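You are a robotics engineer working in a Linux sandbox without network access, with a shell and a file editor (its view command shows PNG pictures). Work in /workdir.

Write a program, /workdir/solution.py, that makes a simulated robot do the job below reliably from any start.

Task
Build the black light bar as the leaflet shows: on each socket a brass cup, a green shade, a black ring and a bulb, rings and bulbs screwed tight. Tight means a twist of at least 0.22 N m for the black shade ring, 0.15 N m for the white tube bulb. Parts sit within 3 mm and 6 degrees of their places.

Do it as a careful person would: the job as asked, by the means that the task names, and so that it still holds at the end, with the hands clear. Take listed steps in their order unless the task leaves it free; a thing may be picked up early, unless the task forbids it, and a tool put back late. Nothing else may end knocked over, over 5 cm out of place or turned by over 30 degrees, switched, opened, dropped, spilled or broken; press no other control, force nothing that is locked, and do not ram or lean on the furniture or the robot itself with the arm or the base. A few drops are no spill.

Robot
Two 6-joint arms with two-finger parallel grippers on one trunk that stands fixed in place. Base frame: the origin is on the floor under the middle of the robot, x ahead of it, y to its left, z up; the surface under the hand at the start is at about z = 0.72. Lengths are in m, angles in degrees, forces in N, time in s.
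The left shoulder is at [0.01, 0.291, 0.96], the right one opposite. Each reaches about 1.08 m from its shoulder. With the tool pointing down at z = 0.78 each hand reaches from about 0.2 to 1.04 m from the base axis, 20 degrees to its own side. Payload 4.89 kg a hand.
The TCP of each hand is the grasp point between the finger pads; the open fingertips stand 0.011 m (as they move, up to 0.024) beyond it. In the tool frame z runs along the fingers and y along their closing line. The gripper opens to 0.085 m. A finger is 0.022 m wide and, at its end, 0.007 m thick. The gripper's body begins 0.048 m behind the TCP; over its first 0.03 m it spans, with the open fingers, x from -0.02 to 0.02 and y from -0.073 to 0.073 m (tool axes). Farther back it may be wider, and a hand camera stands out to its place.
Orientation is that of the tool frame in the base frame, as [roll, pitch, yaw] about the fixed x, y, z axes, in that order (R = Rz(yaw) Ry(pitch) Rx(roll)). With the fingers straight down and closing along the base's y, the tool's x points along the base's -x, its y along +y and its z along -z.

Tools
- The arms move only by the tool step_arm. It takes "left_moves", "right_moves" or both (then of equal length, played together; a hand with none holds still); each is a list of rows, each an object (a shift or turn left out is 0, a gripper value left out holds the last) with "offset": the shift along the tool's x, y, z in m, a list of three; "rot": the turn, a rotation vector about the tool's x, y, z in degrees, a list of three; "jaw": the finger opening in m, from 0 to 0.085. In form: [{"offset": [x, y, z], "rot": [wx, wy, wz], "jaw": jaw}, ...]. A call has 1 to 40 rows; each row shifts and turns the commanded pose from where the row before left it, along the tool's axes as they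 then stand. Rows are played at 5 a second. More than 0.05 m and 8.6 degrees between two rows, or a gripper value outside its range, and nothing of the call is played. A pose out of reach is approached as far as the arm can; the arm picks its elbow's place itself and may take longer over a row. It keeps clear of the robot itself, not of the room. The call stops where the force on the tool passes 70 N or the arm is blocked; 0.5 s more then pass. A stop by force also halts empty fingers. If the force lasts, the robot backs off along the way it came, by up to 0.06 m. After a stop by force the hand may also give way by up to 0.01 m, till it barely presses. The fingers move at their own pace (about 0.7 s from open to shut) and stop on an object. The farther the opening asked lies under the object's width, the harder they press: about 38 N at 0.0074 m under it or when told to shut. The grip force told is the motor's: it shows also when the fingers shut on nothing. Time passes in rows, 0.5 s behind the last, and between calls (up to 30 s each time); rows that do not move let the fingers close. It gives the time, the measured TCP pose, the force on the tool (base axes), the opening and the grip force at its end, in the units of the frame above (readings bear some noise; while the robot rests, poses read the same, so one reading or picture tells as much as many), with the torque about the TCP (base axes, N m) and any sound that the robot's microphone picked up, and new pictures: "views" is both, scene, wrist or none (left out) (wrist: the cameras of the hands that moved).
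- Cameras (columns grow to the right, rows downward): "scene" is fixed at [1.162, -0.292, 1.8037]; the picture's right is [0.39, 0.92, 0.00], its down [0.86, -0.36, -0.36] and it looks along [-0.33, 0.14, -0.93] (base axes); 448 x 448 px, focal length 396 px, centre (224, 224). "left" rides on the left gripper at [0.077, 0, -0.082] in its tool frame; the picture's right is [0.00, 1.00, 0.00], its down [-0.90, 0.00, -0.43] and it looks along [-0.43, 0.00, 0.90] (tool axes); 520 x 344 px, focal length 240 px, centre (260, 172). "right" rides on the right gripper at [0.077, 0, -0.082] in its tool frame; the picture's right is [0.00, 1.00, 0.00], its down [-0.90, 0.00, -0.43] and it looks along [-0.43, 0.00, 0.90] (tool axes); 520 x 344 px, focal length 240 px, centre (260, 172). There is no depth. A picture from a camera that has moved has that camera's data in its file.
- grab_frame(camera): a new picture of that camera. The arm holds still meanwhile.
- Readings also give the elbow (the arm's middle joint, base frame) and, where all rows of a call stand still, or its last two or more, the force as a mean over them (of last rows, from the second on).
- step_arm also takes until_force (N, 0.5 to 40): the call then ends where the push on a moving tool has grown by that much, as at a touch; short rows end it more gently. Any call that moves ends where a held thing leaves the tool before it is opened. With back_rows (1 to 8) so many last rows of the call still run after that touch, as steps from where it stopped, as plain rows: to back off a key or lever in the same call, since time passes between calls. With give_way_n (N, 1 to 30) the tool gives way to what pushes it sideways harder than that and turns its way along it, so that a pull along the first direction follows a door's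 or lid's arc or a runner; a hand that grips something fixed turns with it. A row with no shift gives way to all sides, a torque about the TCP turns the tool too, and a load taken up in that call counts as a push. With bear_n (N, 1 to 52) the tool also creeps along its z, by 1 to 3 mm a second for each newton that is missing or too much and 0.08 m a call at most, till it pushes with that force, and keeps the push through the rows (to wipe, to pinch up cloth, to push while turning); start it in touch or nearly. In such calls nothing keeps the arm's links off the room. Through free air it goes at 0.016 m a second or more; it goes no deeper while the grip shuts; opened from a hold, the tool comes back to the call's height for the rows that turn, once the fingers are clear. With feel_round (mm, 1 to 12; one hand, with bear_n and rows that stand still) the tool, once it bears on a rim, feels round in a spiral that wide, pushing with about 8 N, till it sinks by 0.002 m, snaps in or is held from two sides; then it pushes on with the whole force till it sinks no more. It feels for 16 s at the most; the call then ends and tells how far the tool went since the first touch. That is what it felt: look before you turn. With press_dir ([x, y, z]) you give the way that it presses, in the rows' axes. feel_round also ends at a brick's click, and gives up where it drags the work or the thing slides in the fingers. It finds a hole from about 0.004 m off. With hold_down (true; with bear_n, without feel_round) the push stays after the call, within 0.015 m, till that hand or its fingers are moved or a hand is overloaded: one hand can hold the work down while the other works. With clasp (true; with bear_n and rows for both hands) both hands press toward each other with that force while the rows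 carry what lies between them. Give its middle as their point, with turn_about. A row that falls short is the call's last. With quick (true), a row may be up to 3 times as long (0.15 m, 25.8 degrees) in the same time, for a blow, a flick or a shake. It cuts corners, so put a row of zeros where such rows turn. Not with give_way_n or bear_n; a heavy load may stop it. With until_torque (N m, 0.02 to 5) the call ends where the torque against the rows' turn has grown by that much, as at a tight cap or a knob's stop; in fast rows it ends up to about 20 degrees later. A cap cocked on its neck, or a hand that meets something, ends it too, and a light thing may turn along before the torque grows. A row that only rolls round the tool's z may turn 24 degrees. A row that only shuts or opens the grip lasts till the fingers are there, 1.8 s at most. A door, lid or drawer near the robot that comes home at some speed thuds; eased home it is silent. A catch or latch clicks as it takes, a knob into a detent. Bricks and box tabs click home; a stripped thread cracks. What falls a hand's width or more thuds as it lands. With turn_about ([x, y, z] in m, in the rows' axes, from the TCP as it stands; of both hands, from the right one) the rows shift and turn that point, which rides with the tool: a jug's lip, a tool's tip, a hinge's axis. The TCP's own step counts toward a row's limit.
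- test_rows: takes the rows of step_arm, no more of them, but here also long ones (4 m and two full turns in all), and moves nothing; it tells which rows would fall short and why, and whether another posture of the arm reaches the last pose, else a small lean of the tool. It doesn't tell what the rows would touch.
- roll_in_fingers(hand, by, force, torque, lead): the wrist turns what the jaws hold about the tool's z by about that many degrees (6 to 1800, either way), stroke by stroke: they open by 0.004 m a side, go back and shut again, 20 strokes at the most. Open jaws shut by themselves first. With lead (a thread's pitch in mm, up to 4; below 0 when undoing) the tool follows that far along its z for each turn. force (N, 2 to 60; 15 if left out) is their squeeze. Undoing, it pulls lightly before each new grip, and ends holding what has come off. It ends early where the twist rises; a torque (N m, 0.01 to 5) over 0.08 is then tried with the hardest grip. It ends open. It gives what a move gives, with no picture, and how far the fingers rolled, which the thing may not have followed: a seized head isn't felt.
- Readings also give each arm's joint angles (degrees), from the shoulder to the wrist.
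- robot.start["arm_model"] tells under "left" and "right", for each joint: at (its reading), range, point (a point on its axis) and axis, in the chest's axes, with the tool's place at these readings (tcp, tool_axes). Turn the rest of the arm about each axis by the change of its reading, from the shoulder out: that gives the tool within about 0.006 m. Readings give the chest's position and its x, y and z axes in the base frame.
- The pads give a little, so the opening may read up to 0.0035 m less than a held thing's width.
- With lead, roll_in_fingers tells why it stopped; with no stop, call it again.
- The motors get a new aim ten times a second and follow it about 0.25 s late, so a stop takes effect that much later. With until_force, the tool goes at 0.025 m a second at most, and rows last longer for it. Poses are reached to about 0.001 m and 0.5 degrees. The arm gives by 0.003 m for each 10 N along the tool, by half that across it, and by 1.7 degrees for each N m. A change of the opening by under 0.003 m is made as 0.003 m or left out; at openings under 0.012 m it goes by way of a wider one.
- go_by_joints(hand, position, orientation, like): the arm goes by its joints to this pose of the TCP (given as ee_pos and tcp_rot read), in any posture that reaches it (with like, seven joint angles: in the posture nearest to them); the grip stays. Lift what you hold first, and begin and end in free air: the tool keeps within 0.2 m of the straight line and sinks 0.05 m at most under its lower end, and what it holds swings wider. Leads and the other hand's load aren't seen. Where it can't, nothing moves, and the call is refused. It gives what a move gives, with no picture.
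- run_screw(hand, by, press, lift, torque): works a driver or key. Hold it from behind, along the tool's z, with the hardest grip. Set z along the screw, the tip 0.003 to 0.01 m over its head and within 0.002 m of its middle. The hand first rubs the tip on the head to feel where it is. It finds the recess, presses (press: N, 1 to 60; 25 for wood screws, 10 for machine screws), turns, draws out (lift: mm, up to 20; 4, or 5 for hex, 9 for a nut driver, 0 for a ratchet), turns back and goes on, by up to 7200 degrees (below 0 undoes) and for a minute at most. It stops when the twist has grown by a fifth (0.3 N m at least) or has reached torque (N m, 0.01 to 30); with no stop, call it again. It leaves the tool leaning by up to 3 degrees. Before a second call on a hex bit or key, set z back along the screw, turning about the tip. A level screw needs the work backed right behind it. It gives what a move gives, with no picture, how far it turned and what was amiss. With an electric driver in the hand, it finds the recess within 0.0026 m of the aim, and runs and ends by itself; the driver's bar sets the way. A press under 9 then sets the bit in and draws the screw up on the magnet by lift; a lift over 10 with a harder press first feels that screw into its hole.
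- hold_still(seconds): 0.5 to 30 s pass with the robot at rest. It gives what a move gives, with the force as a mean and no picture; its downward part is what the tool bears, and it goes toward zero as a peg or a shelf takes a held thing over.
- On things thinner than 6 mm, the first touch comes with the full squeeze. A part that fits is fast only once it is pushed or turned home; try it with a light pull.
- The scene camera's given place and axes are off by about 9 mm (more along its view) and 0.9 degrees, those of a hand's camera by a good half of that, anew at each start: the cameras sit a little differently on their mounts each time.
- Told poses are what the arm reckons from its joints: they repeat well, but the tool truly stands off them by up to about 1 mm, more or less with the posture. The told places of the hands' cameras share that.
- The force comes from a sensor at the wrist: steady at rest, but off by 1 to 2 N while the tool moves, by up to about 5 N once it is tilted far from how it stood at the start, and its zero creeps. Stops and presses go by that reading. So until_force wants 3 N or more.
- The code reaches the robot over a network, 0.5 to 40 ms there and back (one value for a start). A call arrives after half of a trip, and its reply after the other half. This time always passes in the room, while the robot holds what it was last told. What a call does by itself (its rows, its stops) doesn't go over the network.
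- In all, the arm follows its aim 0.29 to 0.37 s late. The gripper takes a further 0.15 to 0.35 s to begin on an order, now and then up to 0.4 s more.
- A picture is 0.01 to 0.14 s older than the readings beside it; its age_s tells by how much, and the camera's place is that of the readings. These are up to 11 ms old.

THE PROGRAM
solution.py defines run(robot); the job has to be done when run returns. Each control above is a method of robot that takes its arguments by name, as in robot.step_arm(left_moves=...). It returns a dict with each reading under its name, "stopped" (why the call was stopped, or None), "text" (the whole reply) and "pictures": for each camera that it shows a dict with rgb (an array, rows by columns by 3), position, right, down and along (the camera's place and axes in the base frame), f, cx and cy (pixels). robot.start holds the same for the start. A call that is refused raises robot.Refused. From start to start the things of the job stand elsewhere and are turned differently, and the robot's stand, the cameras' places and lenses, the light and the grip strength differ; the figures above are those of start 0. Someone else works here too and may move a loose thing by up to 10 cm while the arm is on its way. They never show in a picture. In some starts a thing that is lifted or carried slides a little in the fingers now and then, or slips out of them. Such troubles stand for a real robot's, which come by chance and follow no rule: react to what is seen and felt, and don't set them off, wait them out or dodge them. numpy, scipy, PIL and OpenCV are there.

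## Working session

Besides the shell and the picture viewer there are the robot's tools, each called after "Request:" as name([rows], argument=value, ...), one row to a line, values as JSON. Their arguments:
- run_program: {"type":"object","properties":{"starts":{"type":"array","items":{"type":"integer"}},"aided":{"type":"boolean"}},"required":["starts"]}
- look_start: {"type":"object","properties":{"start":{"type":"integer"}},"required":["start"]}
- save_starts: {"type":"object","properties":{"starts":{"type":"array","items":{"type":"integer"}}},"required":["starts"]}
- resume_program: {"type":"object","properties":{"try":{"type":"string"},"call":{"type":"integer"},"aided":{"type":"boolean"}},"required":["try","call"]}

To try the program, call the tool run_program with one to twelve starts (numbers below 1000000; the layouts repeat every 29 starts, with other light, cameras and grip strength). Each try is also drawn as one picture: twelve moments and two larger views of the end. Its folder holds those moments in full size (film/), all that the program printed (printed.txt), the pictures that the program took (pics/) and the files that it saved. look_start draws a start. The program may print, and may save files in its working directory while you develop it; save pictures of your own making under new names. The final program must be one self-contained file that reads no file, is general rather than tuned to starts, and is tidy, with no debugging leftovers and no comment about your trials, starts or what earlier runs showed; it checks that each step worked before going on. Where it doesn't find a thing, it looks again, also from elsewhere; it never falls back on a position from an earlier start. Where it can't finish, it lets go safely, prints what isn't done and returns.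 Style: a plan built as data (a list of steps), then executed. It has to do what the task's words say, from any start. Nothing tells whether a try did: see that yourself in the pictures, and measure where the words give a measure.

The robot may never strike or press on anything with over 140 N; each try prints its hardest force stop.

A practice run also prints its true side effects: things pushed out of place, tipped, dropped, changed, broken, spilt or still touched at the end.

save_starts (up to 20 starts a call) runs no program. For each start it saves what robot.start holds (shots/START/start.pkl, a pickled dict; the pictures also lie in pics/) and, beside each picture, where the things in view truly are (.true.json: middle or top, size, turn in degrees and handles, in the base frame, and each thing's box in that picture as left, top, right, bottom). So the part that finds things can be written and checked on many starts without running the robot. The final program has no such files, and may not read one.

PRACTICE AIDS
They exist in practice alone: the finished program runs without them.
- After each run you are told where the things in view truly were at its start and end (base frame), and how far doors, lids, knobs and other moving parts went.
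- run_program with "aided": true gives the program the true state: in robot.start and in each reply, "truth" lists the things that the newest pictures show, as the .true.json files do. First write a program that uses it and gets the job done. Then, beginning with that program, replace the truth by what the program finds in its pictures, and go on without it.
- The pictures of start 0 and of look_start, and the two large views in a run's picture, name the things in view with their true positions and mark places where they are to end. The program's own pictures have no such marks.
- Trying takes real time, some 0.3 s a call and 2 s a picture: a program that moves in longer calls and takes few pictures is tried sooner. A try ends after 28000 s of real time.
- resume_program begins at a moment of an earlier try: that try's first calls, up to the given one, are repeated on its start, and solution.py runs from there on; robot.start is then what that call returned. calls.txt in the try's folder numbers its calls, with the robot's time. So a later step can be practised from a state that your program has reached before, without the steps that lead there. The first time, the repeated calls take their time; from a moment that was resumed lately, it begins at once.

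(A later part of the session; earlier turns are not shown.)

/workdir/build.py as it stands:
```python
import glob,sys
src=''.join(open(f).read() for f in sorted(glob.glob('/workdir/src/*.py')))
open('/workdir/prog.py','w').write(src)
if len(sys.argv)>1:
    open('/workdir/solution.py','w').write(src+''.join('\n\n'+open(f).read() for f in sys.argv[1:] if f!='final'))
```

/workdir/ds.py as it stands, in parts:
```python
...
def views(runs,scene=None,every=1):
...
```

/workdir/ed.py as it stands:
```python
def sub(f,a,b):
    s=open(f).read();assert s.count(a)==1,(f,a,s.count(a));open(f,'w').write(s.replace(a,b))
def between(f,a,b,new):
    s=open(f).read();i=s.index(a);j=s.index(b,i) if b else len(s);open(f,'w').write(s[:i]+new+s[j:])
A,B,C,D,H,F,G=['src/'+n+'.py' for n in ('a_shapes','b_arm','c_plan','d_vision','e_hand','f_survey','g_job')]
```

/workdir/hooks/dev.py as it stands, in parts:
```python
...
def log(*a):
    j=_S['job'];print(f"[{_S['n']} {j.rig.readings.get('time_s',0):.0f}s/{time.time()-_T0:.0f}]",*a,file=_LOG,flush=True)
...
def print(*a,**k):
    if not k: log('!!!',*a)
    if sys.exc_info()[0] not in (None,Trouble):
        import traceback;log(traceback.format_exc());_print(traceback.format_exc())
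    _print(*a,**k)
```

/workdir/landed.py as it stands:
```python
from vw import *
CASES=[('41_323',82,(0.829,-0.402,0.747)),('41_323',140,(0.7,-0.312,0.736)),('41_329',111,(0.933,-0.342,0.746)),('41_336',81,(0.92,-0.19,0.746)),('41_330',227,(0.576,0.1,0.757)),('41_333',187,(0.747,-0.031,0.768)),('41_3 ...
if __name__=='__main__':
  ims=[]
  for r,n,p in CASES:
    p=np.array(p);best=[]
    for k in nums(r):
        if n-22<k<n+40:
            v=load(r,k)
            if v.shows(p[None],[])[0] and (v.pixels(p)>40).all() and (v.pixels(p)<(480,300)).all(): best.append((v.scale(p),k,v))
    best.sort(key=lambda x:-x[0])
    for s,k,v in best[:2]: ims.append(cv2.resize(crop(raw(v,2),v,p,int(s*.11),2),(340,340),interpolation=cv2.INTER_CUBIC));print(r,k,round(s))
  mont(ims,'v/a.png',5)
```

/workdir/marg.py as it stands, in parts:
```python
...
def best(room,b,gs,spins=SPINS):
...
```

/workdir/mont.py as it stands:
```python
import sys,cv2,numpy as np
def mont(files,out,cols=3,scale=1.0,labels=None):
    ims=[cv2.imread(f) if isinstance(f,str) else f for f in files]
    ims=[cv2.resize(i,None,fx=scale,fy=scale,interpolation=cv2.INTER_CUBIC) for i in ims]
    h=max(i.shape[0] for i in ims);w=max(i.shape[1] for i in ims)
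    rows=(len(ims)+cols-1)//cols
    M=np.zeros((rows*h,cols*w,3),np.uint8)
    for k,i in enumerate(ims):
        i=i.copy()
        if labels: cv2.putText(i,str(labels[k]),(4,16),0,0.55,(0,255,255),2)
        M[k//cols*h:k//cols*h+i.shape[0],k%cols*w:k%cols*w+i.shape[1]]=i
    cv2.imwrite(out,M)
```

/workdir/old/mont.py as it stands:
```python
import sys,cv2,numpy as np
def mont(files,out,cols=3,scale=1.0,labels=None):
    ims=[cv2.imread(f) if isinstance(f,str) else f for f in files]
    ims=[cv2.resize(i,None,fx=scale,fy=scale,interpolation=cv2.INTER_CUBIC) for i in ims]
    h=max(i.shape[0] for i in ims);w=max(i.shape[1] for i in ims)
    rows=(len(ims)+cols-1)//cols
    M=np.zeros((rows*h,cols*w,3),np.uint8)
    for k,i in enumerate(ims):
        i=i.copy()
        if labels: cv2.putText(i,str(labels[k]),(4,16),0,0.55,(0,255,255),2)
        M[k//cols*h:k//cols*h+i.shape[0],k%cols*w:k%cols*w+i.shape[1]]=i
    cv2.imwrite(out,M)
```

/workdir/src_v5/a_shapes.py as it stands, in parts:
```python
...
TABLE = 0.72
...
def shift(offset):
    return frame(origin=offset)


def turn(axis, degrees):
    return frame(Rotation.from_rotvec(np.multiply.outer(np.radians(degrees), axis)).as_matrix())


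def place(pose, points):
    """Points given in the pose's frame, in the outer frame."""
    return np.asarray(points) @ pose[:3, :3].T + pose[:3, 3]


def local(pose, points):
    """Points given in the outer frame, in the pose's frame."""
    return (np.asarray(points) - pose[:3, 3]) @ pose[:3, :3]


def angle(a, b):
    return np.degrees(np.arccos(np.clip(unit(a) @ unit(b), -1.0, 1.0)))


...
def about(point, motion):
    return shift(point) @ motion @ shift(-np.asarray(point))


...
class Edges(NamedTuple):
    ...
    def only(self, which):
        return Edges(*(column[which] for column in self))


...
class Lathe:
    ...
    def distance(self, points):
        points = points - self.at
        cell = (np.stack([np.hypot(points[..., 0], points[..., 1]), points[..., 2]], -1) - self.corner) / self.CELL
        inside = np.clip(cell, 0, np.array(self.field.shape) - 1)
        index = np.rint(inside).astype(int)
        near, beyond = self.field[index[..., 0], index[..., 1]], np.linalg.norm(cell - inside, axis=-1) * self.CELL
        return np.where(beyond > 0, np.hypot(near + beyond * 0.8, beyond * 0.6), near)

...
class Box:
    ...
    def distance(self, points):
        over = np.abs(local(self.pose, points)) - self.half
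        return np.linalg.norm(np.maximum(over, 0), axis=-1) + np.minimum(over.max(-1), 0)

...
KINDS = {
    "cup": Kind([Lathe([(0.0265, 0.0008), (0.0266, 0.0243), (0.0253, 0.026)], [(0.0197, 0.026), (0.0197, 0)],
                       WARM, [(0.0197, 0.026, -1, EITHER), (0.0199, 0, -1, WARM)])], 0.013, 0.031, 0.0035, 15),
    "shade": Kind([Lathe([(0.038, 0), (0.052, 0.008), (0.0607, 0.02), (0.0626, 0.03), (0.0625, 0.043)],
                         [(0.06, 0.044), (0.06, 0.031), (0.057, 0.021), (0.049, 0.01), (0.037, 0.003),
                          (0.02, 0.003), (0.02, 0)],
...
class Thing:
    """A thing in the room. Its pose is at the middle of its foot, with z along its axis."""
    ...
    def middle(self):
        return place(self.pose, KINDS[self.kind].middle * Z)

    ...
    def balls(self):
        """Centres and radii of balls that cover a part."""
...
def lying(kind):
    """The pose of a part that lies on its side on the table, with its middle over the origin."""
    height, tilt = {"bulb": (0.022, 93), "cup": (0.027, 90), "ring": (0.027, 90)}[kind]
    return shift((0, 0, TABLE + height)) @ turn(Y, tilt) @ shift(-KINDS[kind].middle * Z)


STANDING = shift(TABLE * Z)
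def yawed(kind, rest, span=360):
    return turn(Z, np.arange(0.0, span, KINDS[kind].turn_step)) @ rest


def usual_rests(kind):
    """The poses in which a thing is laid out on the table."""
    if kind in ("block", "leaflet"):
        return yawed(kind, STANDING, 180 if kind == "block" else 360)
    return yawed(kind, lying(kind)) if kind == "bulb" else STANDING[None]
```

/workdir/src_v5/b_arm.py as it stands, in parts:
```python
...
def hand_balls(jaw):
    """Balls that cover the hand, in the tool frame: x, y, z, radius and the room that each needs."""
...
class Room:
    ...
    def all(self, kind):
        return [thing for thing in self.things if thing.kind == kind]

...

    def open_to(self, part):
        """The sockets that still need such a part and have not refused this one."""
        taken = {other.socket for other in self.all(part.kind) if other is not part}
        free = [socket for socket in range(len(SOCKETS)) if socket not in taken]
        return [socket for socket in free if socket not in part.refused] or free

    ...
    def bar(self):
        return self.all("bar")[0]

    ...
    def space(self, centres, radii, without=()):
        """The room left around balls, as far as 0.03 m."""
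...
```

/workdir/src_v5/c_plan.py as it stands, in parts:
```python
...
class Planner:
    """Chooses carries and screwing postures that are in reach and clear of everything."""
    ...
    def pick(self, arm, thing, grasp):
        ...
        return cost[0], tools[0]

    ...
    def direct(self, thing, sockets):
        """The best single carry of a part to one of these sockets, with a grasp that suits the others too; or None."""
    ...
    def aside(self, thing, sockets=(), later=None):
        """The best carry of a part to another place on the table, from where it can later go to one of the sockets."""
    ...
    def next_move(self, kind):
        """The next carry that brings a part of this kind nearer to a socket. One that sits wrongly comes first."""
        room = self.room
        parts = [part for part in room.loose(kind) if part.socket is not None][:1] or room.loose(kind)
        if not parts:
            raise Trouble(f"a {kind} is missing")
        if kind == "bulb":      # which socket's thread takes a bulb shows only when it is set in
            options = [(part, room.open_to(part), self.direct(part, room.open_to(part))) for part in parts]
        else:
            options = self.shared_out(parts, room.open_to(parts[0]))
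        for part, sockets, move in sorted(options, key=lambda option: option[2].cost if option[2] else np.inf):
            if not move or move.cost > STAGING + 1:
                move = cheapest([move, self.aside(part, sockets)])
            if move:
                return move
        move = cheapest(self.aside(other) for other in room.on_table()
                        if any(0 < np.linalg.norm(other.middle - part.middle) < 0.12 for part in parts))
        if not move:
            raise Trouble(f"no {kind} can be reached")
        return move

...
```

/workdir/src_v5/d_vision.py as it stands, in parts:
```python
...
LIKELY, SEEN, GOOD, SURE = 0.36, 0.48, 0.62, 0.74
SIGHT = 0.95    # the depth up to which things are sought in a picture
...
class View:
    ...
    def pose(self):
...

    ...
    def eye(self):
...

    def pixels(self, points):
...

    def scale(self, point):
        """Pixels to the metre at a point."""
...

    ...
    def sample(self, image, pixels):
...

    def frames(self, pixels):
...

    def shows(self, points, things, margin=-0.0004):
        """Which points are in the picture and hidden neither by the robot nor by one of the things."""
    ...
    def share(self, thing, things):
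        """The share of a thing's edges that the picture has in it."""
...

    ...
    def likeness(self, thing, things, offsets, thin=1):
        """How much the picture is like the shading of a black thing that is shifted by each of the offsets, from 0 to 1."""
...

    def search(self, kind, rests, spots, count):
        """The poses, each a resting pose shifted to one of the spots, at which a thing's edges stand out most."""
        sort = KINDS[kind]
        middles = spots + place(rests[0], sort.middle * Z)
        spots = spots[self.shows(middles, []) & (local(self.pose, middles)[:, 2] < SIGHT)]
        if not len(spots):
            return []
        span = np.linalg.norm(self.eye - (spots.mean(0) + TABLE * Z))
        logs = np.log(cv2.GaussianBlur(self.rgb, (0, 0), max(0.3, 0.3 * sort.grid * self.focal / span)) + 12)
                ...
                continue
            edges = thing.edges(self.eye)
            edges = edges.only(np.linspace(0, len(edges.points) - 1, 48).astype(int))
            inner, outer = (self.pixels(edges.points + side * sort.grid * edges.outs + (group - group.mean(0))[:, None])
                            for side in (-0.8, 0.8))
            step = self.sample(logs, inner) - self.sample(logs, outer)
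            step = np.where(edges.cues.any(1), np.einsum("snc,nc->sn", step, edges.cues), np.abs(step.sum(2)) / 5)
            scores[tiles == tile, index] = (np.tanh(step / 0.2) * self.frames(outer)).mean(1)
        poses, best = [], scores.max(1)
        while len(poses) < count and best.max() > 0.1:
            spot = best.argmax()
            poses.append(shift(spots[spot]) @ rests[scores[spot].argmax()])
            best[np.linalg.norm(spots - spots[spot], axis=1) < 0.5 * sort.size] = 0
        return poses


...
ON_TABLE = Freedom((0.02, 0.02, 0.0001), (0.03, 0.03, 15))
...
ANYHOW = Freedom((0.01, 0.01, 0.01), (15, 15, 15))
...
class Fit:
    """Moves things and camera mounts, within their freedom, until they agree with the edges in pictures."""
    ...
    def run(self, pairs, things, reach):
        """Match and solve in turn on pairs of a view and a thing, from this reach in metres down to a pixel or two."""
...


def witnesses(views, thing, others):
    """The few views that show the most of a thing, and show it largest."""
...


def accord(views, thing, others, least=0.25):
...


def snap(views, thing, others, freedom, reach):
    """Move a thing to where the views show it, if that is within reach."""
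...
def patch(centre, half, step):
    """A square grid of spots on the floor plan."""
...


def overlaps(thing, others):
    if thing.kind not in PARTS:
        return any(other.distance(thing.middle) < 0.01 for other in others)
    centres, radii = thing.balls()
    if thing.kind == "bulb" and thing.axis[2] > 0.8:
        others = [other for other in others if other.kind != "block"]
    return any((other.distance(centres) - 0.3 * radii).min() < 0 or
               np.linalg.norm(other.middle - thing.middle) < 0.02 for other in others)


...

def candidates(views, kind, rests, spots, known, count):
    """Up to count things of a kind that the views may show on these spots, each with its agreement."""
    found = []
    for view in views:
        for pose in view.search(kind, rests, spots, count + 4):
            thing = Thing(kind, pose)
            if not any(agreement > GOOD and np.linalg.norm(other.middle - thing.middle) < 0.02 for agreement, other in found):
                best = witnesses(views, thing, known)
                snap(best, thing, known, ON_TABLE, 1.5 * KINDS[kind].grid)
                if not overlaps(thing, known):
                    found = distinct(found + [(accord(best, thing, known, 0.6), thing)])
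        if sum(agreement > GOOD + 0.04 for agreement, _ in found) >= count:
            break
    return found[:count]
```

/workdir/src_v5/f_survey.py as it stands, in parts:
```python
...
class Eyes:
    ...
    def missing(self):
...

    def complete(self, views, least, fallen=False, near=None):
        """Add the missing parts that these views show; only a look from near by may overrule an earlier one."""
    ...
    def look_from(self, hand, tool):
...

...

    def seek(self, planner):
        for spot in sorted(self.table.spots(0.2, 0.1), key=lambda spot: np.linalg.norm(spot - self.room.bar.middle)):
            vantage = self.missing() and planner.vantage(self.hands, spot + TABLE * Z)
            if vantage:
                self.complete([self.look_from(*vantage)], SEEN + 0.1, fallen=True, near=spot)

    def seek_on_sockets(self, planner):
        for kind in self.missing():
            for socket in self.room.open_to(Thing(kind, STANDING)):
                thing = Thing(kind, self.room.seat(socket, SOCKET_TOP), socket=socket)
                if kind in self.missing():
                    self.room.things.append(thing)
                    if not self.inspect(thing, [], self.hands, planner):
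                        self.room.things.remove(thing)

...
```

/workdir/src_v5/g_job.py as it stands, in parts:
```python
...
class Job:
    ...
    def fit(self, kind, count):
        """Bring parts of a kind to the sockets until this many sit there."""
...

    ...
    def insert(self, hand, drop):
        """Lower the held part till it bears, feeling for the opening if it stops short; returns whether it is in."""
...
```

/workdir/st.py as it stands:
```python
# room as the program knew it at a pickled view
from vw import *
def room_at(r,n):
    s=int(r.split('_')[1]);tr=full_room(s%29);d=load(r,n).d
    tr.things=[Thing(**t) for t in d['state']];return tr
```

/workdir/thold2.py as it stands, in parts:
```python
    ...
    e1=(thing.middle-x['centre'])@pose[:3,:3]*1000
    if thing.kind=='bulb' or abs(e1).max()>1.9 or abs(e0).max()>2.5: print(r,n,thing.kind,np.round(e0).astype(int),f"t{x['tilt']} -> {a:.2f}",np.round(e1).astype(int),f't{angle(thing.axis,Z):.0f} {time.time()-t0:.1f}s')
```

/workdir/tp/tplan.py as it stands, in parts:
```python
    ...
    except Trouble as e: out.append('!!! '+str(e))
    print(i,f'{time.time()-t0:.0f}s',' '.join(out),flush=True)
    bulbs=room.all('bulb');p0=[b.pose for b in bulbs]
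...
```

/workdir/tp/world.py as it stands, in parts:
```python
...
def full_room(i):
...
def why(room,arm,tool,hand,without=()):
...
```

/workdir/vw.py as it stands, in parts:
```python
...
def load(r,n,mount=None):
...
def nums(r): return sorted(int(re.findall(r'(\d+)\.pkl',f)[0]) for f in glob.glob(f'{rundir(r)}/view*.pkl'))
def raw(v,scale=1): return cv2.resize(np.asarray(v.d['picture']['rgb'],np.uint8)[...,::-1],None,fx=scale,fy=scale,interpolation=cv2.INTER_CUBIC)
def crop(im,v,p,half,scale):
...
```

View /workdir/v/a.png

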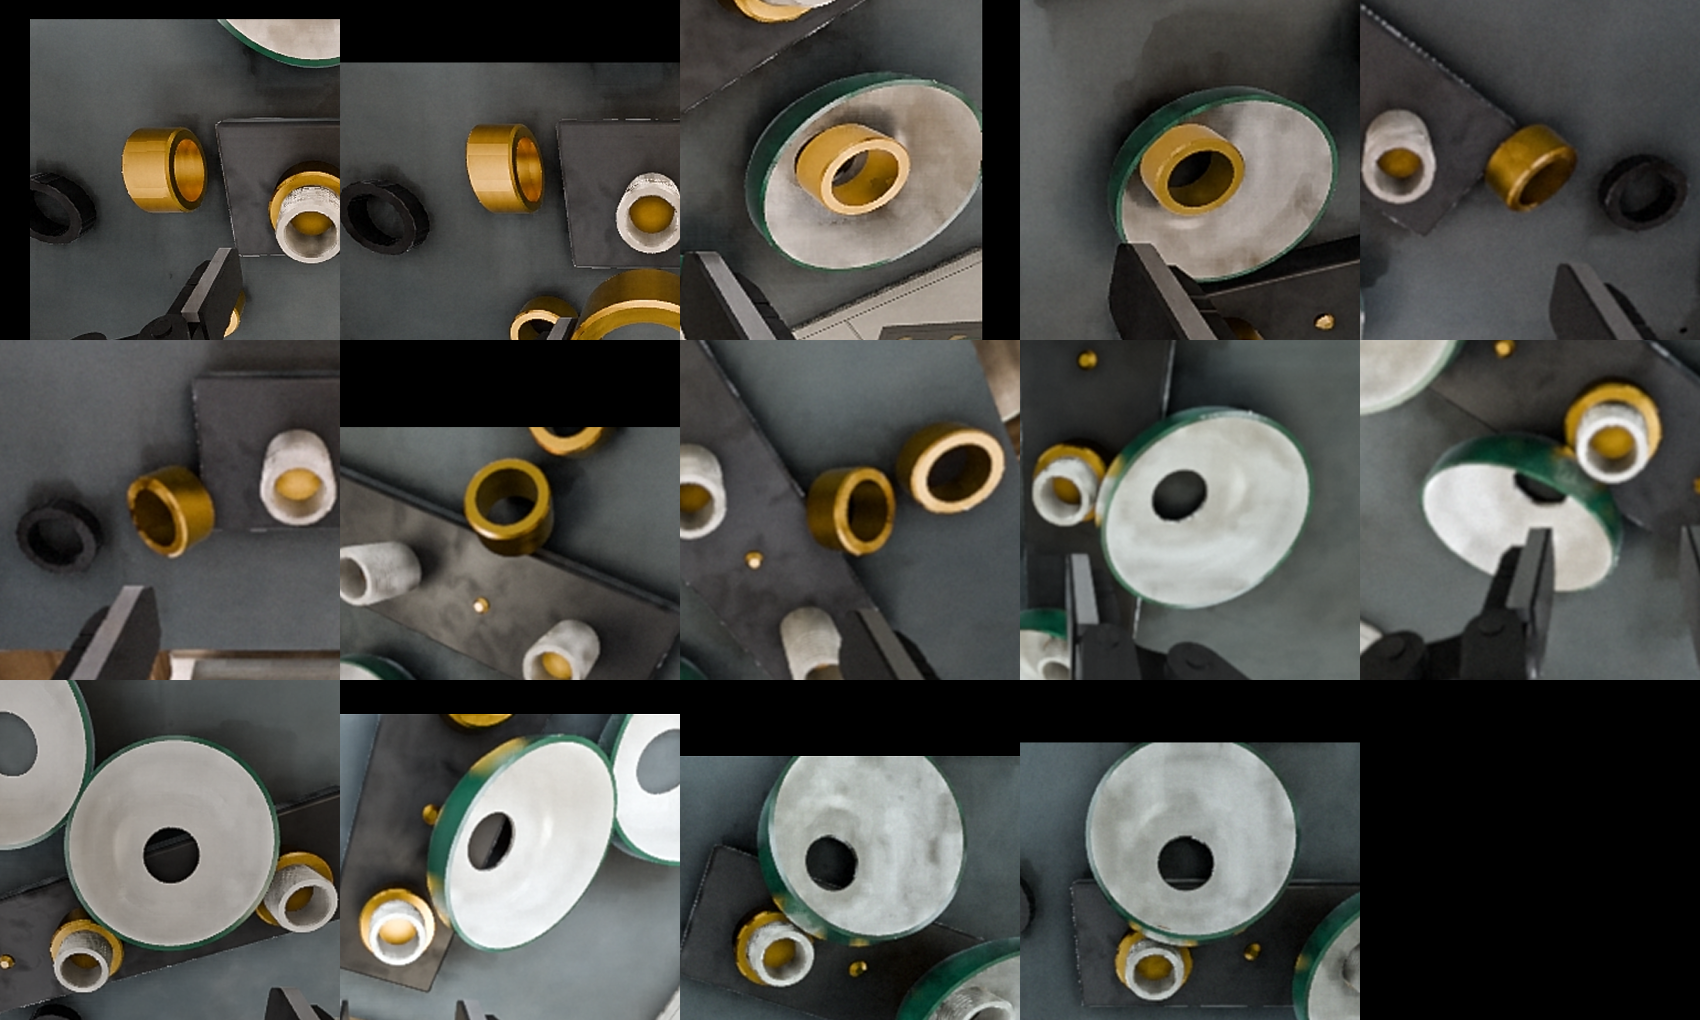

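```bash
cd /workdir && for r in 323 329 330; do grep -A14 LANDED runs/041_start$r/log.txt | tail -13 | cut -c1-170; echo; done
python3 - <<'E'
from ed import *
sub(A,'''    return yawed(kind, lying(kind)) if kind == "bulb" else STANDING[None]
''','''    return yawed(kind, lying(kind)) if kind == "bulb" else STANDING[None]


def slants(kind):
    """Poses at every slant in which a part may stay when it has fallen onto something, a little over the table."""
    tilts = {"shade": (0, 20, 40), "bulb": (68, 90, 112)}.get(kind, (0, 25, 47, 68, 90))
    step = 18 if kind == "bulb" else 26
    axes = [turn(Z, yaw) @ turn(Y, tilt) for tilt in tilts
            for yaw in np.linspace(0, 360, int(360 / step * np.sin(np.radians(tilt))) + 1, endpoint=False)]
    return shift((TABLE + 0.035) * Z) @ np.array(axes) @ shift(-KINDS[kind].middle * Z)
''')
sub(D,'def candidates(views, kind, rests, spots, known, count):','def candidates(views, kind, rests, spots, known, count, freedom=ON_TABLE):')
sub(D,'snap(best, thing, known, ON_TABLE, 1.5 * KINDS[kind].grid)','snap(best, thing, known, freedom, 1.5 * KINDS[kind].grid)')
sub(D,'''    return any((other.distance(centres) - 0.3 * radii).min() < 0 or
               np.linalg.norm(other.middle - thing.middle) < 0.02 for other in others)''','''    nested = thing.kind != "shade" and thing.pose[2, 3] > TABLE + 0.001
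    return any((other.distance(centres) - 0.3 * radii).min() < 0 or
               np.linalg.norm(other.middle - thing.middle) < 0.02 and not (nested and other.kind == "shade") for other in others)''')
E
python3 build.py hooks/dev.py
cat > task.py <<'E'
from landed import *
import time
for r,n,p in CASES:
    p=np.array(p);kind='cup' if r in('41_323','41_329','41_336') else 'shade';best=[]
    for k in nums(r):
        if n<k<n+40:
            v=load(r,k)
            if v.shows(p[None],[])[0] and 550<v.scale(p)<1200 and (r,n)!=('41_323',82): best.append(v)
    print(r,p,len(slants(kind)))
    for v in best[:6]:
        known=[t for t in v.things if not(t.kind==kind and np.linalg.norm(t.middle-p)<.06 and t.socket is None)];t0=time.time()
        c=candidates([v],kind,slants(kind),patch(p+(.03,-.04,0),.13,KINDS[kind].grid),known,2,ANYHOW)
        print('  ',v.n,round(v.scale(p)),f'{time.time()-t0:.1f}s',[(round(a,2),np.round((t.middle-p)*1000),round(angle(t.axis,Z))) for a,t in c])
E
OMP_NUM_THREADS=1 python3 task.py
```

```text
[142 522s/982]     seating cup 1 0.26 0.0230 [ -0.1 148.5  -2. ] tilt 1/0
[144 530s/992]     seating cup 1 0.21 0.0229 [  0.2 148.8  -2.1] tilt 0/0
[181 676s/1237] !!! Trouble with 'put on the third cup': a cup is nowhere to be seen.
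[201 756s/1261]     bar 0.87 [ 0.8491 -0.1602  0.7565] -89.91
[203 793s/1415]     seating cup 1 0.25 0.0239 [ -0.2 148.7  -1.1] tilt 1/0
[205 802s/1425]     seating cup 1 0.22 0.0232 [  0.  148.8  -1.8] tilt 1/0
[240 931s/1617] !!! Trouble with 'put on the third cup': a cup is nowhere to be seen.
[260 1011s/1638]     bar 0.88 [ 0.8491 -0.1599  0.7565] -89.86
[262 1048s/1724]     seating cup 1 0.27 0.0237 [ -0.2 148.7  -1.3] tilt 1/0
[264 1057s/1727]     seating cup 1 0.24 0.0229 [  0.2 149.   -2.1] tilt 1/0
[297 1163s/1824]     refit 8 cup False 0.37 [0.8224 0.3999 0.747 ] [-27.6 410.9 -11. ] tilt 90/0
[299 1198s/1831]     refit 1 cup False 0.25 [0.8224 0.3999 0.747 ] [-27.6 410.9 -11. ] tilt 90/0
[299 1198s/1831] !!! Trouble with 'put on the third cup': a cup is not where it was thought to be.

[111 377s/713]     refit 8 ring False 0.01 [ 0.95   -0.3952  0.728 ] [-13.   32.8   0. ] tilt 0/0
[113 415s/920]     seating cup 0 0.22 0.0229 [-33.1 382.5   9.9] tilt 1/145
[116 431s/931]     seating cup 0 0.22 0.0686 [-42.7 382.9  52.2] tilt 42/145
[119 443s/936]     seating cup 1 0.23 0.0246 [-33.1 231.3  11.6] tilt 0/145
[123 460s/949]     seating cup 1 0.23 0.0712 [-41.9 229.1  56.7] tilt 28/145
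[127 479s/956]     seating cup 2 0.20 0.0260 [-33.1  81.1  13. ] tilt 0/145
[129 487s/970]     seating cup 2 0.21 0.0252 [-33.3  81.3  12.2] tilt 1/145
[174 659s/1125]     refit 8 cup False 0.00 [0.7126 0.503  0.747 ] [-220.4  845.     1. ] tilt 90/145
[176 673s/1131]     refit 1 cup False 0.12 [0.7126 0.503  0.747 ] [-220.4  845.     1. ] tilt 90/145
[176 673s/1132] !!! Trouble with 'put on the first cup': a cup is not where it was thought to be.
[196 726s/1148]     bar 0.78 [ 0.8999 -0.1098  0.7567] -90.00
[198 764s/1306]     seating cup 0 0.21 0.0245 [-33.2 382.4  11.5] tilt 0/145
[201 780s/1319]     seating cup 0 0.23 0.0212 [-33.1 382.2   8.2] tilt 1/145

[227 713s/1020]     bar 0.56 [0.5005 0.1101 0.7568] 89.89
[229 741s/1093]     seating shade 1 0.30 0.0481 [-75.7   8.5  33. ] tilt 4/25
[232 754s/1098]     seating shade 1 0.21 0.0518 [-76.    8.3  36.7] tilt 4/25
[276 890s/1180] !!! Trouble with 'put on the third shade': a shade is nowhere to be seen.
[299 955s/1207]     bar 0.56 [0.501  0.1104 0.7568] 90.02
[301 980s/1265]     seating shade 1 0.30 0.0489 [-75.8   9.5  33.9] tilt 3/25
[304 992s/1270]     seating shade 1 0.20 0.0517 [-76.1   8.8  36.7] tilt 4/25
[347 1118s/1360] !!! Trouble with 'put on the third shade': a shade is nowhere to be seen.
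[370 1185s/1391]     bar 0.49 [0.5    0.1094 0.7569] 89.80
[372 1209s/1445]     seating shade 1 0.30 0.0484 [-76.9  10.6  33.4] tilt 2/25
[375 1221s/1449]     seating shade 1 0.22 0.0481 [-76.7  10.   33.1] tilt 2/25
[421 1369s/1535] !!! Trouble with 'put on the third shade': a shade is nowhere to be seen.
[426 1390s/1541] !!! Not done: put on the third shade; put on the first ring; screw the first ring tight; put on the second ring; screw the second ring tight; put on the 

41_323 [ 0.829 -0.402  0.747] 45
41_323 [ 0.7   -0.312  0.736] 45
   144 884 1.3s [(np.float64(0.52), array([9., 4., 9.]), 1)]
   146 1129 1.5s [(np.float64(0.28), array([ 1.,  1., 16.]), 7)]
   151 752 1.8s [(np.float64(0.41), array([-11.,   7.,  19.]), 21)]
   162 862 2.0s [(np.float64(0.47), array([-19., -10.,  22.]), 83)]
41_329 [ 0.933 -0.342  0.746] 45
   113 619 1.6s [(np.float64(0.65), array([-7., 17., 11.]), 27), (np.float64(0.53), array([142., -17.,  11.]), 24)]
   123 648 1.5s [(np.float64(0.36), array([ -99., -103.,   11.]), 19)]
   127 879 1.8s [(np.float64(0.56), array([157., -35.,   9.]), 90), (np.float64(0.35), array([  2., -16.,  17.]), 88)]
   129 898 1.7s [(np.float64(0.29), array([  2., -17.,   8.]), 98)]
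   131 811 1.4s [(np.float64(0.41), array([  6., -15.,  11.]), 100), (np.float64(0.31), array([   2., -150.,    8.]), 30)]
   136 612 0.8s [(np.float64(0.34), array([-4.,  2.,  7.]), 97)]
41_336 [ 0.92  -0.19   0.746] 45
   83 752 1.1s [(np.float64(0.4), array([157.,  31.,  10.]), 90), (np.float64(0.24), array([-5., 12., 11.]), 39)]
   88 877 1.7s [(np.float64(0.34), array([18.,  1., 10.]), 55)]
   90 907 1.6s [(np.float64(0.31), array([32., 21.,  8.]), 55)]
   92 843 1.7s [(np.float64(0.36), array([-15.,  -3.,   8.]), 50)]
   94 1056 1.3s [(np.float64(0.45), array([-0., -8., 18.]), 52)]
   96 789 1.7s [(np.float64(0.24), array([27., -8., 10.]), 86)]
41_330 [0.576 0.1   0.757] 15
   229 835 0.4s [(np.float64(0.27), array([ 9.,  2., -3.]), 30)]
   232 1044 0.5s []
   237 733 0.4s [(np.float64(0.26), array([ 16., -26.,  -1.]), 18)]
   239 1144 0.6s [(np.float64(0.57), array([ 3.,  1., -0.]), 33), (np.float64(0.08), array([153.,  29.,  -2.]), 33)]
   242 1180 0.5s [(np.float64(0.62), array([ 2.,  0., -0.]), 33), (np.float64(0.15), array([  69., -173.,   -1.]), 41)]
   247 686 0.3s [(np.float64(0.3), array([ 17.,  35., -20.]), 23)]
41_333 [ 0.747 -0.031  0.768] 15
   189 1087 0.5s []
   192 1100 0.5s []
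   194 1038 0.5s [(np.float64(0.2), array([ 155., -170.,  -12.]), 27)]
   196 1054 0.5s [(np.float64(0.72), array([-1.,  1., -4.]), 24)]
   198 1097 0.4s []
   204 1109 0.6s [(np.float64(0.53), array([-2., -0.,  8.]), 25), (np.float64(0.21), array([ 133., -124.,   -4.]), 30)]
41_340 [ 0.728 -0.238  0.758] 15
   218 1067 0.5s []
   220 840 0.6s [(np.float64(0.11), array([-3., 31., -3.]), 33)]
   229 1108 0.5s [(np.float64(0.44), array([ 2., -1.,  1.]), 25), (np.float64(0.1), array([161.,  75.,  -2.]), 38)]
```

```bash
cd /workdir && python3 - <<'E'
from ed import *
sub(D,'def candidates(views, kind, rests, spots, known, count, freedom=ON_TABLE):','def candidates(views, kind, rests, spots, known, count):')
sub(D,'snap(best, thing, known, freedom, 1.5 * KINDS[kind].grid)','snap(best, thing, known, ON_TABLE, 1.5 * KINDS[kind].grid)')
between(D,'    def search(self, kind','        poses, best = [], scores.max(1)','''    def softened(self, kind, point):
        """The log of the picture, as blurred as suits a search for this kind of thing near a point."""
        blur = 0.3 * KINDS[kind].grid * self.focal / np.linalg.norm(self.eye - point)
        return np.log(cv2.GaussianBlur(self.rgb, (0, 0), max(0.3, blur)) + 12)

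    def contrast(self, logs, edges, grid, offsets):
        """How much these edges stand out, give or take a step of the grid, when they are shifted by each of the offsets."""
        edges = edges.only(np.linspace(0, len(edges.points) - 1, 48).astype(int))
        inner, outer = (self.pixels(edges.points + side * grid * edges.outs + offsets[:, None]) for side in (-0.8, 0.8))
        step = self.sample(logs, inner) - self.sample(logs, outer)
        step = np.where(edges.cues.any(1), np.einsum("snc,nc->sn", step, edges.cues), np.abs(step.sum(2)) / 5)
        return (np.tanh(step / 0.2) * self.frames(outer)).mean(1)

    def search(self, kind, rests, spots, count):
        """The poses, each a resting pose shifted to one of the spots, at which a thing's edges stand out most."""
        sort = KINDS[kind]
        middles = spots + place(rests[0], sort.middle * Z)
        spots = spots[self.shows(middles, []) & (local(self.pose, middles)[:, 2] < SIGHT)]
        if not len(spots):
            return []
        centre = spots.mean(0) + TABLE * Z
        logs, span = self.softened(kind, centre), np.linalg.norm(self.eye - centre)
        tiles = np.unique(np.floor((spots - spots.min(0)) / (0.2 * span)), axis=0, return_inverse=True)[1].ravel()
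        scores = np.zeros((len(spots), len(rests)))
        for tile, (index, rest) in product(range(tiles.max() + 1), enumerate(rests)):
            group = spots[tiles == tile]
            thing, offsets = Thing(kind, shift(group.mean(0)) @ rest), group - group.mean(0)
            scores[tiles == tile, index] = (self.likeness(thing, [], offsets, thin=3) if thing.dim else
                                            self.contrast(logs, thing.edges(self.eye), sort.grid, offsets))
''')
s=open(D).read()
s+='''

def any_pose(views, rough, others):
    """The pose, at any slant and at any depth along the first view's sight, in which the views best show a part.

    Returns the agreement and the part."""
    kind, grid, ray = rough.kind, KINDS[rough.kind].grid, rough.middle - views[0].eye
    offsets = np.concatenate([patch((0, 0), 4 * grid, grid) + ray * rise / ray[2] for rise in np.arange(-0.028, 0.05, 1.5 * grid)])
    logs, seeds = [view.softened(kind, rough.middle) for view in views], []
    for rest in slants(kind):
        thing = Thing(kind, shift(rough.middle * (1, 1, 0)) @ rest)
        score = sum(view.contrast(log, view.edges(thing, []), grid, offsets) for view, log in zip(views, logs))
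        seeds.append((score.max(), Thing(kind, shift(offsets[score.argmax()]) @ thing.pose)))
    fits = []
    for _, thing in sorted(seeds, key=lambda seed: -seed[0])[:4]:
        for reach in (1.5 * grid, grid):
            Fit({thing: ANYHOW}).run([(view, thing) for view in views], others, reach)
        fits.append((accord(views, thing, others, 0.4), thing))
    return max(fits, key=lambda fit: fit[0])


def find_propped(views, kind, spots, known):
    """The part that these views best show lying on or against the known things, and its agreement; or None."""
    level = place(slants(kind)[0], KINDS[kind].middle * Z)
    spots = spots[np.min([thing.distance(spots + level) for thing in known], axis=0) < KINDS[kind].size + 0.005]
    found = []
    for view in views:
        for pose in view.search(kind, slants(kind), spots[np.linalg.norm(spots + level - view.eye, axis=1) < 0.4], 2):
            rough = Thing(kind, pose)
            others = witnesses([other for other in views if other is not view], rough, known)
            if others[0].share(rough, known) > 0.2:
                agreement, thing = any_pose([view] + others, rough, known)
                if not overlaps(thing, known):
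                    found.append((agreement, thing))
    return found
'''
open(D,'w').write(s)
E
python3 build.py hooks/dev.py
cat > task.py <<'E'
from landed import *
import time
for r,n,p in CASES[1:]:
    p=np.array(p);kind='cup' if r in('41_323','41_329','41_336') else 'shade'
    vs=[load(r,k) for k in nums(r) if n+4<k<n+45];vs=[v for v in vs if v.eye[2]<1.12][:16]
    known=[t for t in vs[-1].things if not(t.kind==kind and np.linalg.norm(t.middle-p)<.06 and t.socket is None)];t0=time.time()
    c=find_propped(vs,kind,patch((.7,0),(.35,.6),KINDS[kind].grid),known)
    print(r,p,len(vs),f'{time.time()-t0:.1f}s',len(c))
    for a,t in sorted(c,key=lambda x:-x[0])[:7]: print('    ',round(a,2),np.round((t.middle-p)*1000),round(angle(t.axis,Z)))
E
OMP_NUM_THREADS=1 timeout 560 python3 task.py
```

```text
41_323 [ 0.7   -0.312  0.736] 15 88.4s 8
     0.9 [-0.  0. -1.] 1
     0.9 [-0.  0. -1.] 1
     0.81 [-0. -0. -1.] 1
     0.81 [-0. -0. -1.] 1
     0.23 [-118.  321.    3.] 96
     0.22 [-118.  316.    9.] 96
     0.22 [-370.  277.   -7.] 79
41_329 [ 0.933 -0.342  0.746] 14 108.4s 7
     0.81 [ 0. -0. -1.] 35
     0.78 [ 0. -0. -0.] 34
     0.78 [ 0. -0. -1.] 35
     0.78 [ 0. -0. -1.] 35
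     0.77 [ 0. -0. -1.] 34
     0.77 [ 0. -0. -1.] 34
     0.23 [ 94. 316.  35.] 39
41_336 [ 0.92  -0.19   0.746] 16 123.7s 6
     0.79 [ 0.  0. -0.] 37
     0.77 [0. 0. 0.] 36
     0.77 [0. 0. 0.] 36
     0.77 [0. 0. 0.] 36
     0.77 [0. 0. 0.] 37
     0.76 [ 0.  0. -0.] 36
41_330 [0.576 0.1   0.757] 15 31.0s 7
     0.59 [-0.  1. -0.] 24
     0.59 [-0.  1. -0.] 24
     0.57 [-0.  1.  0.] 26
     0.57 [-0.  1.  0.] 26
     0.57 [-0.  1.  0.] 26
     0.24 [ 434. -177.  -23.] 18
     0.19 [178. 310. -14.] 46
41_333 [ 0.747 -0.031  0.768] 15 46.2s 11
     0.79 [-0. -0.  0.] 26
     0.79 [-0. -0.  0.] 26
     0.79 [-0. -0.  0.] 26
     0.79 [-0. -0.  0.] 26
     0.79 [-0. -0.  0.] 26
     0.77 [-0. -0.  0.] 26
     0.77 [-0. -0.  0.] 26
41_340 [ 0.728 -0.238  0.758] 14 28.5s 10
     0.7 [ 0. -1. -0.] 29
     0.7 [ 0. -1. -0.] 28
     0.6 [ 0. -1. -0.] 28
     0.28 [267. 390.   0.] 34
     0.27 [264. 442.   6.] 31
     0.25 [-212. -323.   44.] 17
     0.2 [-132. -275.    4.] 7
```

```bash
cd /workdir && python3 - <<'E'
from ed import *
between(D,'def find_propped',None,'''def find_propped(views, kind, spots, known):
    """The best agreement of these views with a part that lies on or against the known things, and that part."""
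    rests, best = slants(kind), (0.0, None)
    level = place(rests[0], KINDS[kind].middle * Z)
    spots = spots[np.min([thing.distance(spots + level) for thing in known], axis=0) < KINDS[kind].size + 0.005]
    for view in views if len(views) > 1 else ():
        for pose in view.search(kind, rests, spots[np.linalg.norm(spots + level - view.eye, axis=1) < 0.4], 2):
            rough = Thing(kind, pose)
            others = witnesses([other for other in views if other is not view], rough, known)
            if all(other.share(rough, known) > 0.15 for other in others):
                agreement, thing = any_pose([view] + others, rough, known)
                if agreement > best[0] and not overlaps(thing, known):
                    best = agreement, thing
            if best[0] > GOOD:
                return best
    return best
''')
between(F,'    def seek(self, planner):','    def seek_on_sockets','''    def seek(self, planner):
        """Seek the missing parts from near by: all over the table and, failing that, on and against the other things."""
        views = []
        for spot in sorted(self.table.spots(0.2, 0.1), key=lambda spot: np.linalg.norm(spot - self.room.bar.middle)):
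            vantage = self.missing() and planner.vantage(self.hands, spot + TABLE * Z)
            if vantage:
                views.append(self.look_from(*vantage))
                self.complete(views[-1:], SEEN + 0.1, fallen=True, near=spot)
        for kind in self.missing():
            agreement, thing = find_propped(views, kind, self.table.spots(KINDS[kind].grid, 0.01), self.room.things)
            if agreement > SEEN:
                self.room.things.append(thing)

''')
sub(B,'''    def open_to(self, part):''','''    def in_the_way(self, part):
        """Whether a part is on a socket, or touches the bar or what is built on it."""
        centres, radii = part.balls()
        built = [thing for thing in self.things if thing.kind == "bar" or thing.socket is not None]
        return part in built or any((thing.distance(centres) < radii + 0.001).any() for thing in built)

    def open_to(self, part):''')
sub(C,'''nearer to a socket. One that sits wrongly comes first."""''','''nearer to a socket. One that is in the way comes first."""''')
sub(C,'if part.socket is not None][:1] or','if room.in_the_way(part)][:1] or')
E
python3 build.py hooks/dev.py
cat > task.py <<'E'
from landed import *
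from st import *
import time
for r,n,p in CASES[1:]:
    p=np.array(p);kind='cup' if r in('41_323','41_329','41_336') else 'shade'
    vs=[load(r,k) for k in nums(r) if n+4<k<n+45];vs=[v for v in vs if v.eye[2]<1.12][:16]
    room=room_at(r,vs[-1].n)
    room.things=[t for t in room.things if not(t.kind==kind and np.linalg.norm(t.middle-p)<.06 and t.socket is None)];t0=time.time()
    a,t=find_propped(vs,kind,patch((.7,0),(.35,.6),KINDS[kind].grid),room.things)
    room.things.append(t);print(r,f'{time.time()-t0:.0f}s',round(a,2),np.round((t.middle-p)*1000),round(angle(t.axis,Z)),room.in_the_way(t))
    pickle.dump([vars(x) for x in room.things],open(f'tp/prop_{r}.pkl','wb'))
    P=Planner(room)
    for m in (P.direct(t,room.open_to(t)),P.aside(t,room.open_to(t))):
        print('   ',m and (round(m.cost,1),m.arm.side,round(angle(m.pick[:3,2],-Z)),round(angle(-m.grasp.pose[:3,2],Z)),m.grasp.opening,m.socket,why(room,m.arm,m.pick,hand_balls(m.grasp.opening),(t,))))
E
OMP_NUM_THREADS=1 timeout 560 python3 task.py
```

```text
41_323 20s 0.9 [-0.  0. -1.] 1 False
    (np.float64(2.1), 'right', 7, 7, 0.062, 1, '[ -0.  42.  93. 131.  95. -50.] shade:8:2.0 table:13:7.4 shade:9:47.2')
    (np.float64(4.9), 'right', 7, 7, 0.062, None, '[ -0.  42.  93. 131.  95. -50.] shade:8:2.0 table:13:7.4 shade:9:47.2')
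41_329 33s 0.78 [ 0. -0. -1.] 35 True
    (np.float64(1.3), 'right', 21, 14, 0.0695, 1, '[-10.  67.  43. 107.  69.  78.] bar:17:13.4 table:13:17.1 bound0:-7:19.2')
    (np.float64(4.5), 'right', 21, 14, 0.0695, None, '[-10.  67.  43. 107.  69.  78.] bar:17:13.4 table:13:17.1 bound0:-7:19.2')
41_336 15s 0.76 [ 0.  0. -0.] 36 True
    (np.float64(3.4), 'right', 8, 35, 0.0695, 2, '[  4.  71.  32. 102.  82.  -6.] bar:4:7.0 table:13:19.0 cup:13:20.6')
    (np.float64(6.4), 'right', 8, 35, 0.0695, None, '[  4.  71.  32. 102.  82.  -6.] bar:4:7.0 table:13:19.0 cup:13:20.6')
41_330 39s 0.59 [-0.  1. -0.] 24 True
    (np.float64(0.0), 'left', 24, 0, 0.0205, 1, '[ 11.  39.  90. 105.  85.   9.] bar:4:26.9 table:0:36.0 shade:9:38.0')
    (np.float64(2.6), 'left', 24, 0, 0.0205, None, '[ 11.  39.  90. 105.  85.   9.] bar:4:26.9 table:0:36.0 shade:9:38.0')
41_333 3s 0.79 [-0. -0.  0.] 26 True
    (np.float64(0.0), 'right', 26, 0, 0.0205, 0, '[ 18.  44.  96. 164.  98.  19.] shade:17:14.6 cup:13:24.0 bar:4:26.9')
    (np.float64(2.7), 'left', 26, 0, 0.0205, None, '[ 23.  47.  88. 159. 100.  18.] cup:0:18.6 bar:0:23.1 table:17:48.6')
41_340 9s 0.7 [ 0. -1. -0.] 28 True
    (np.float64(0.0), 'right', 28, 0, 0.0205, 0, '[ 11.  41. 107. 176.  95.  11.] shade:8:22.5 bar:0:26.8 leaflet:-4:29.3')
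    (np.float64(2.6), 'right', 28, 0, 0.0205, None, '[ 11.  41. 107. 176.  95.  11.] shade:8:22.5 bar:0:26.8 leaflet:-4:29.3')
```

```bash
cd /workdir && cat > tflip.py <<'E'
from world import *
import sys,time
rng=np.random.default_rng(int(sys.argv[1]));res=[]
for n in range(22):
    L=rng.integers(29);room=full_room(L);c=room.all('cup');t=c[rng.integers(len(c))];room.things.remove(t)
    while True:
        p=t.middle+(room.bar.middle-t.middle)*rng.uniform(0,.7)+rng.normal(0,.05,3)
        x=Thing('cup',shift((p[0],p[1],0))@turn(Z,rng.uniform(0,360))@lying('cup'));ce,ra=x.balls()
        if room.space(ce,ra-.002).min()>-.003 and min(o.distance(ce).min() for o in room.things)>.008: break
    room.things.append(x);P=Planner(room);out=[]
    for f in (0,1):
        m=P.direct(x,[0,1,2]) or P.aside(x,[0,1,2]);out.append(m and (round(float(m.cost),1),m.socket))
        x.pose=about(x.middle,turn(Z,180))@x.pose
    print(L,x.middle[:2],out,flush=True)
E
(OMP_NUM_THREADS=1 timeout 500 python3 tflip.py 1 > /tmp/f1.txt &  OMP_NUM_THREADS=1 timeout 500 python3 tflip.py 2 > /tmp/f2.txt; wait); cat /tmp/f1.txt /tmp/f2.txt
```

```text
13 [ 0.9314 -0.6034] [None, (3.3, 1)]
1 [ 0.8066 -0.5338] [(2.2, 1), (3.5, 0)]
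26 [ 0.6638 -0.4991] [None, (4.6, 0)]
10 [ 0.8783 -0.3822] [None, (2.8, 2)]
16 [ 0.6444 -0.3839] [(5.2, 0), (2.8, 0)]
22 [ 1.005 -0.481] [None, (2.6, 2)]
19 [0.3931 0.1268] [(1.9, 2), (2.4, 2)]
7 [ 0.9861 -0.3178] [None, (4.7, 2)]
13 [ 0.9485 -0.3579] [(6.1, 0), (3.1, 1)]
9 [ 0.6379 -0.3536] [None, (5.9, 0)]
17 [ 0.9437 -0.1444] [(4.0, 0), (8.0, 0)]
1 [ 0.6573 -0.5366] [(3.8, 0), (2.1, 0)]
25 [ 0.9427 -0.2779] [(8.2, 1), None]
26 [ 0.6876 -0.5237] [(2.1, 2), (2.0, 2)]
19 [0.4077 0.1692] [(2.2, 2), (3.0, 1)]
0 [ 0.7509 -0.4466] [(2.4, 2), (11.1, 0)]
19 [0.3808 0.1324] [(2.1, 2), (1.9, 2)]
19 [0.5943 0.3717] [(4.4, 2), (2.3, 1)]
13 [ 0.7885 -0.6126] [(6.9, 0), (2.8, 0)]
6 [0.3535 0.353 ] [(2.6, 1), (3.2, 1)]
18 [ 0.9974 -0.5944] [None, (7.9, 1)]
0 [ 0.8027 -0.3894] [(2.5, 2), None]
24 [ 0.8031 -0.4385] [None, (2.9, 0)]
28 [ 0.8246 -0.6338] [(2.6, 0), None]
21 [ 0.4149 -0.3759] [(2.9, 0), None]
14 [ 0.8887 -0.2763] [None, (2.9, 0)]
14 [ 0.689  -0.4031] [(7.3, 0), (3.2, 0)]
11 [0.381  0.4718] [(1.6, 2), None]
23 [ 0.8573 -0.3368] [(7.1, 2), (5.9, 0)]
6 [0.5156 0.3462] [(3.2, 1), (3.3, 1)]
27 [0.5866 0.3413] [(3.1, 1), (2.6, 1)]
20 [ 0.7813 -0.3867] [(6.3, 0), (6.1, 0)]
7 [ 0.9685 -0.3613] [None, None]
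21 [ 0.4873 -0.3933] [(3.9, 0), (4.0, 0)]
12 [0.5965 0.3177] [(3.0, 0), (2.3, 1)]
18 [ 0.7242 -0.4674] [None, (4.4, 2)]
2 [ 0.8981 -0.2249] [None, (4.2, 2)]
7 [ 0.5262 -0.5397] [None, (2.5, 2)]
19 [0.4007 0.2139] [(2.7, 1), (1.9, 2)]
6 [0.4139 0.4354] [(1.6, 1), None]
1 [ 0.7522 -0.4434] [(3.3, 0), (3.9, 0)]
21 [ 0.627  -0.4062] [None, (3.2, 0)]
17 [ 0.9383 -0.2409] [(7.7, 0), (6.9, 0)]
16 [ 0.5609 -0.3428] [None, (5.5, 0)]
```

```bash
cd /workdir && cat > /tmp/z.py <<'E'
import sys;sys.path.insert(0,'/workdir')
from vw import *
ims=[]
for r,lo,hi,p in (('41_323',82,125,(0.829,-0.402,0.747)),('41_323',140,300,(0.7,-0.312,0.736)),('41_323',55,82,(0.585,-0.496,0.733)),('41_329',111,330,(0.933,-0.342,0.746))):
    p=np.array(p);best=[]
    for k in nums(r):
        if lo<k<hi:
            v=load(r,k)
            if v.shows(p[None],[])[0] and (v.pixels(p)>30).all() and (v.pixels(p)<(490,310)).all() and any(np.linalg.norm(np.array(x['centre'])-p)<.003 for x in v.d['truth']): best.append((v.scale(p),k,v))
    best.sort(key=lambda x:-x[0])
    for s,k,v in best[:2]: ims.append(cv2.resize(crop(raw(v,1),v,p,int(s*.04),1),(400,400),interpolation=cv2.INTER_LANCZOS4));print(r,k,round(s))
mont(ims,'v/a.png',4)
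E
python3 /tmp/z.py
```

```text
41_323 97 1401
41_323 91 1241
41_323 205 885
41_323 264 885
41_323 79 448
41_323 66 269
41_329 263 949
41_329 214 901
```

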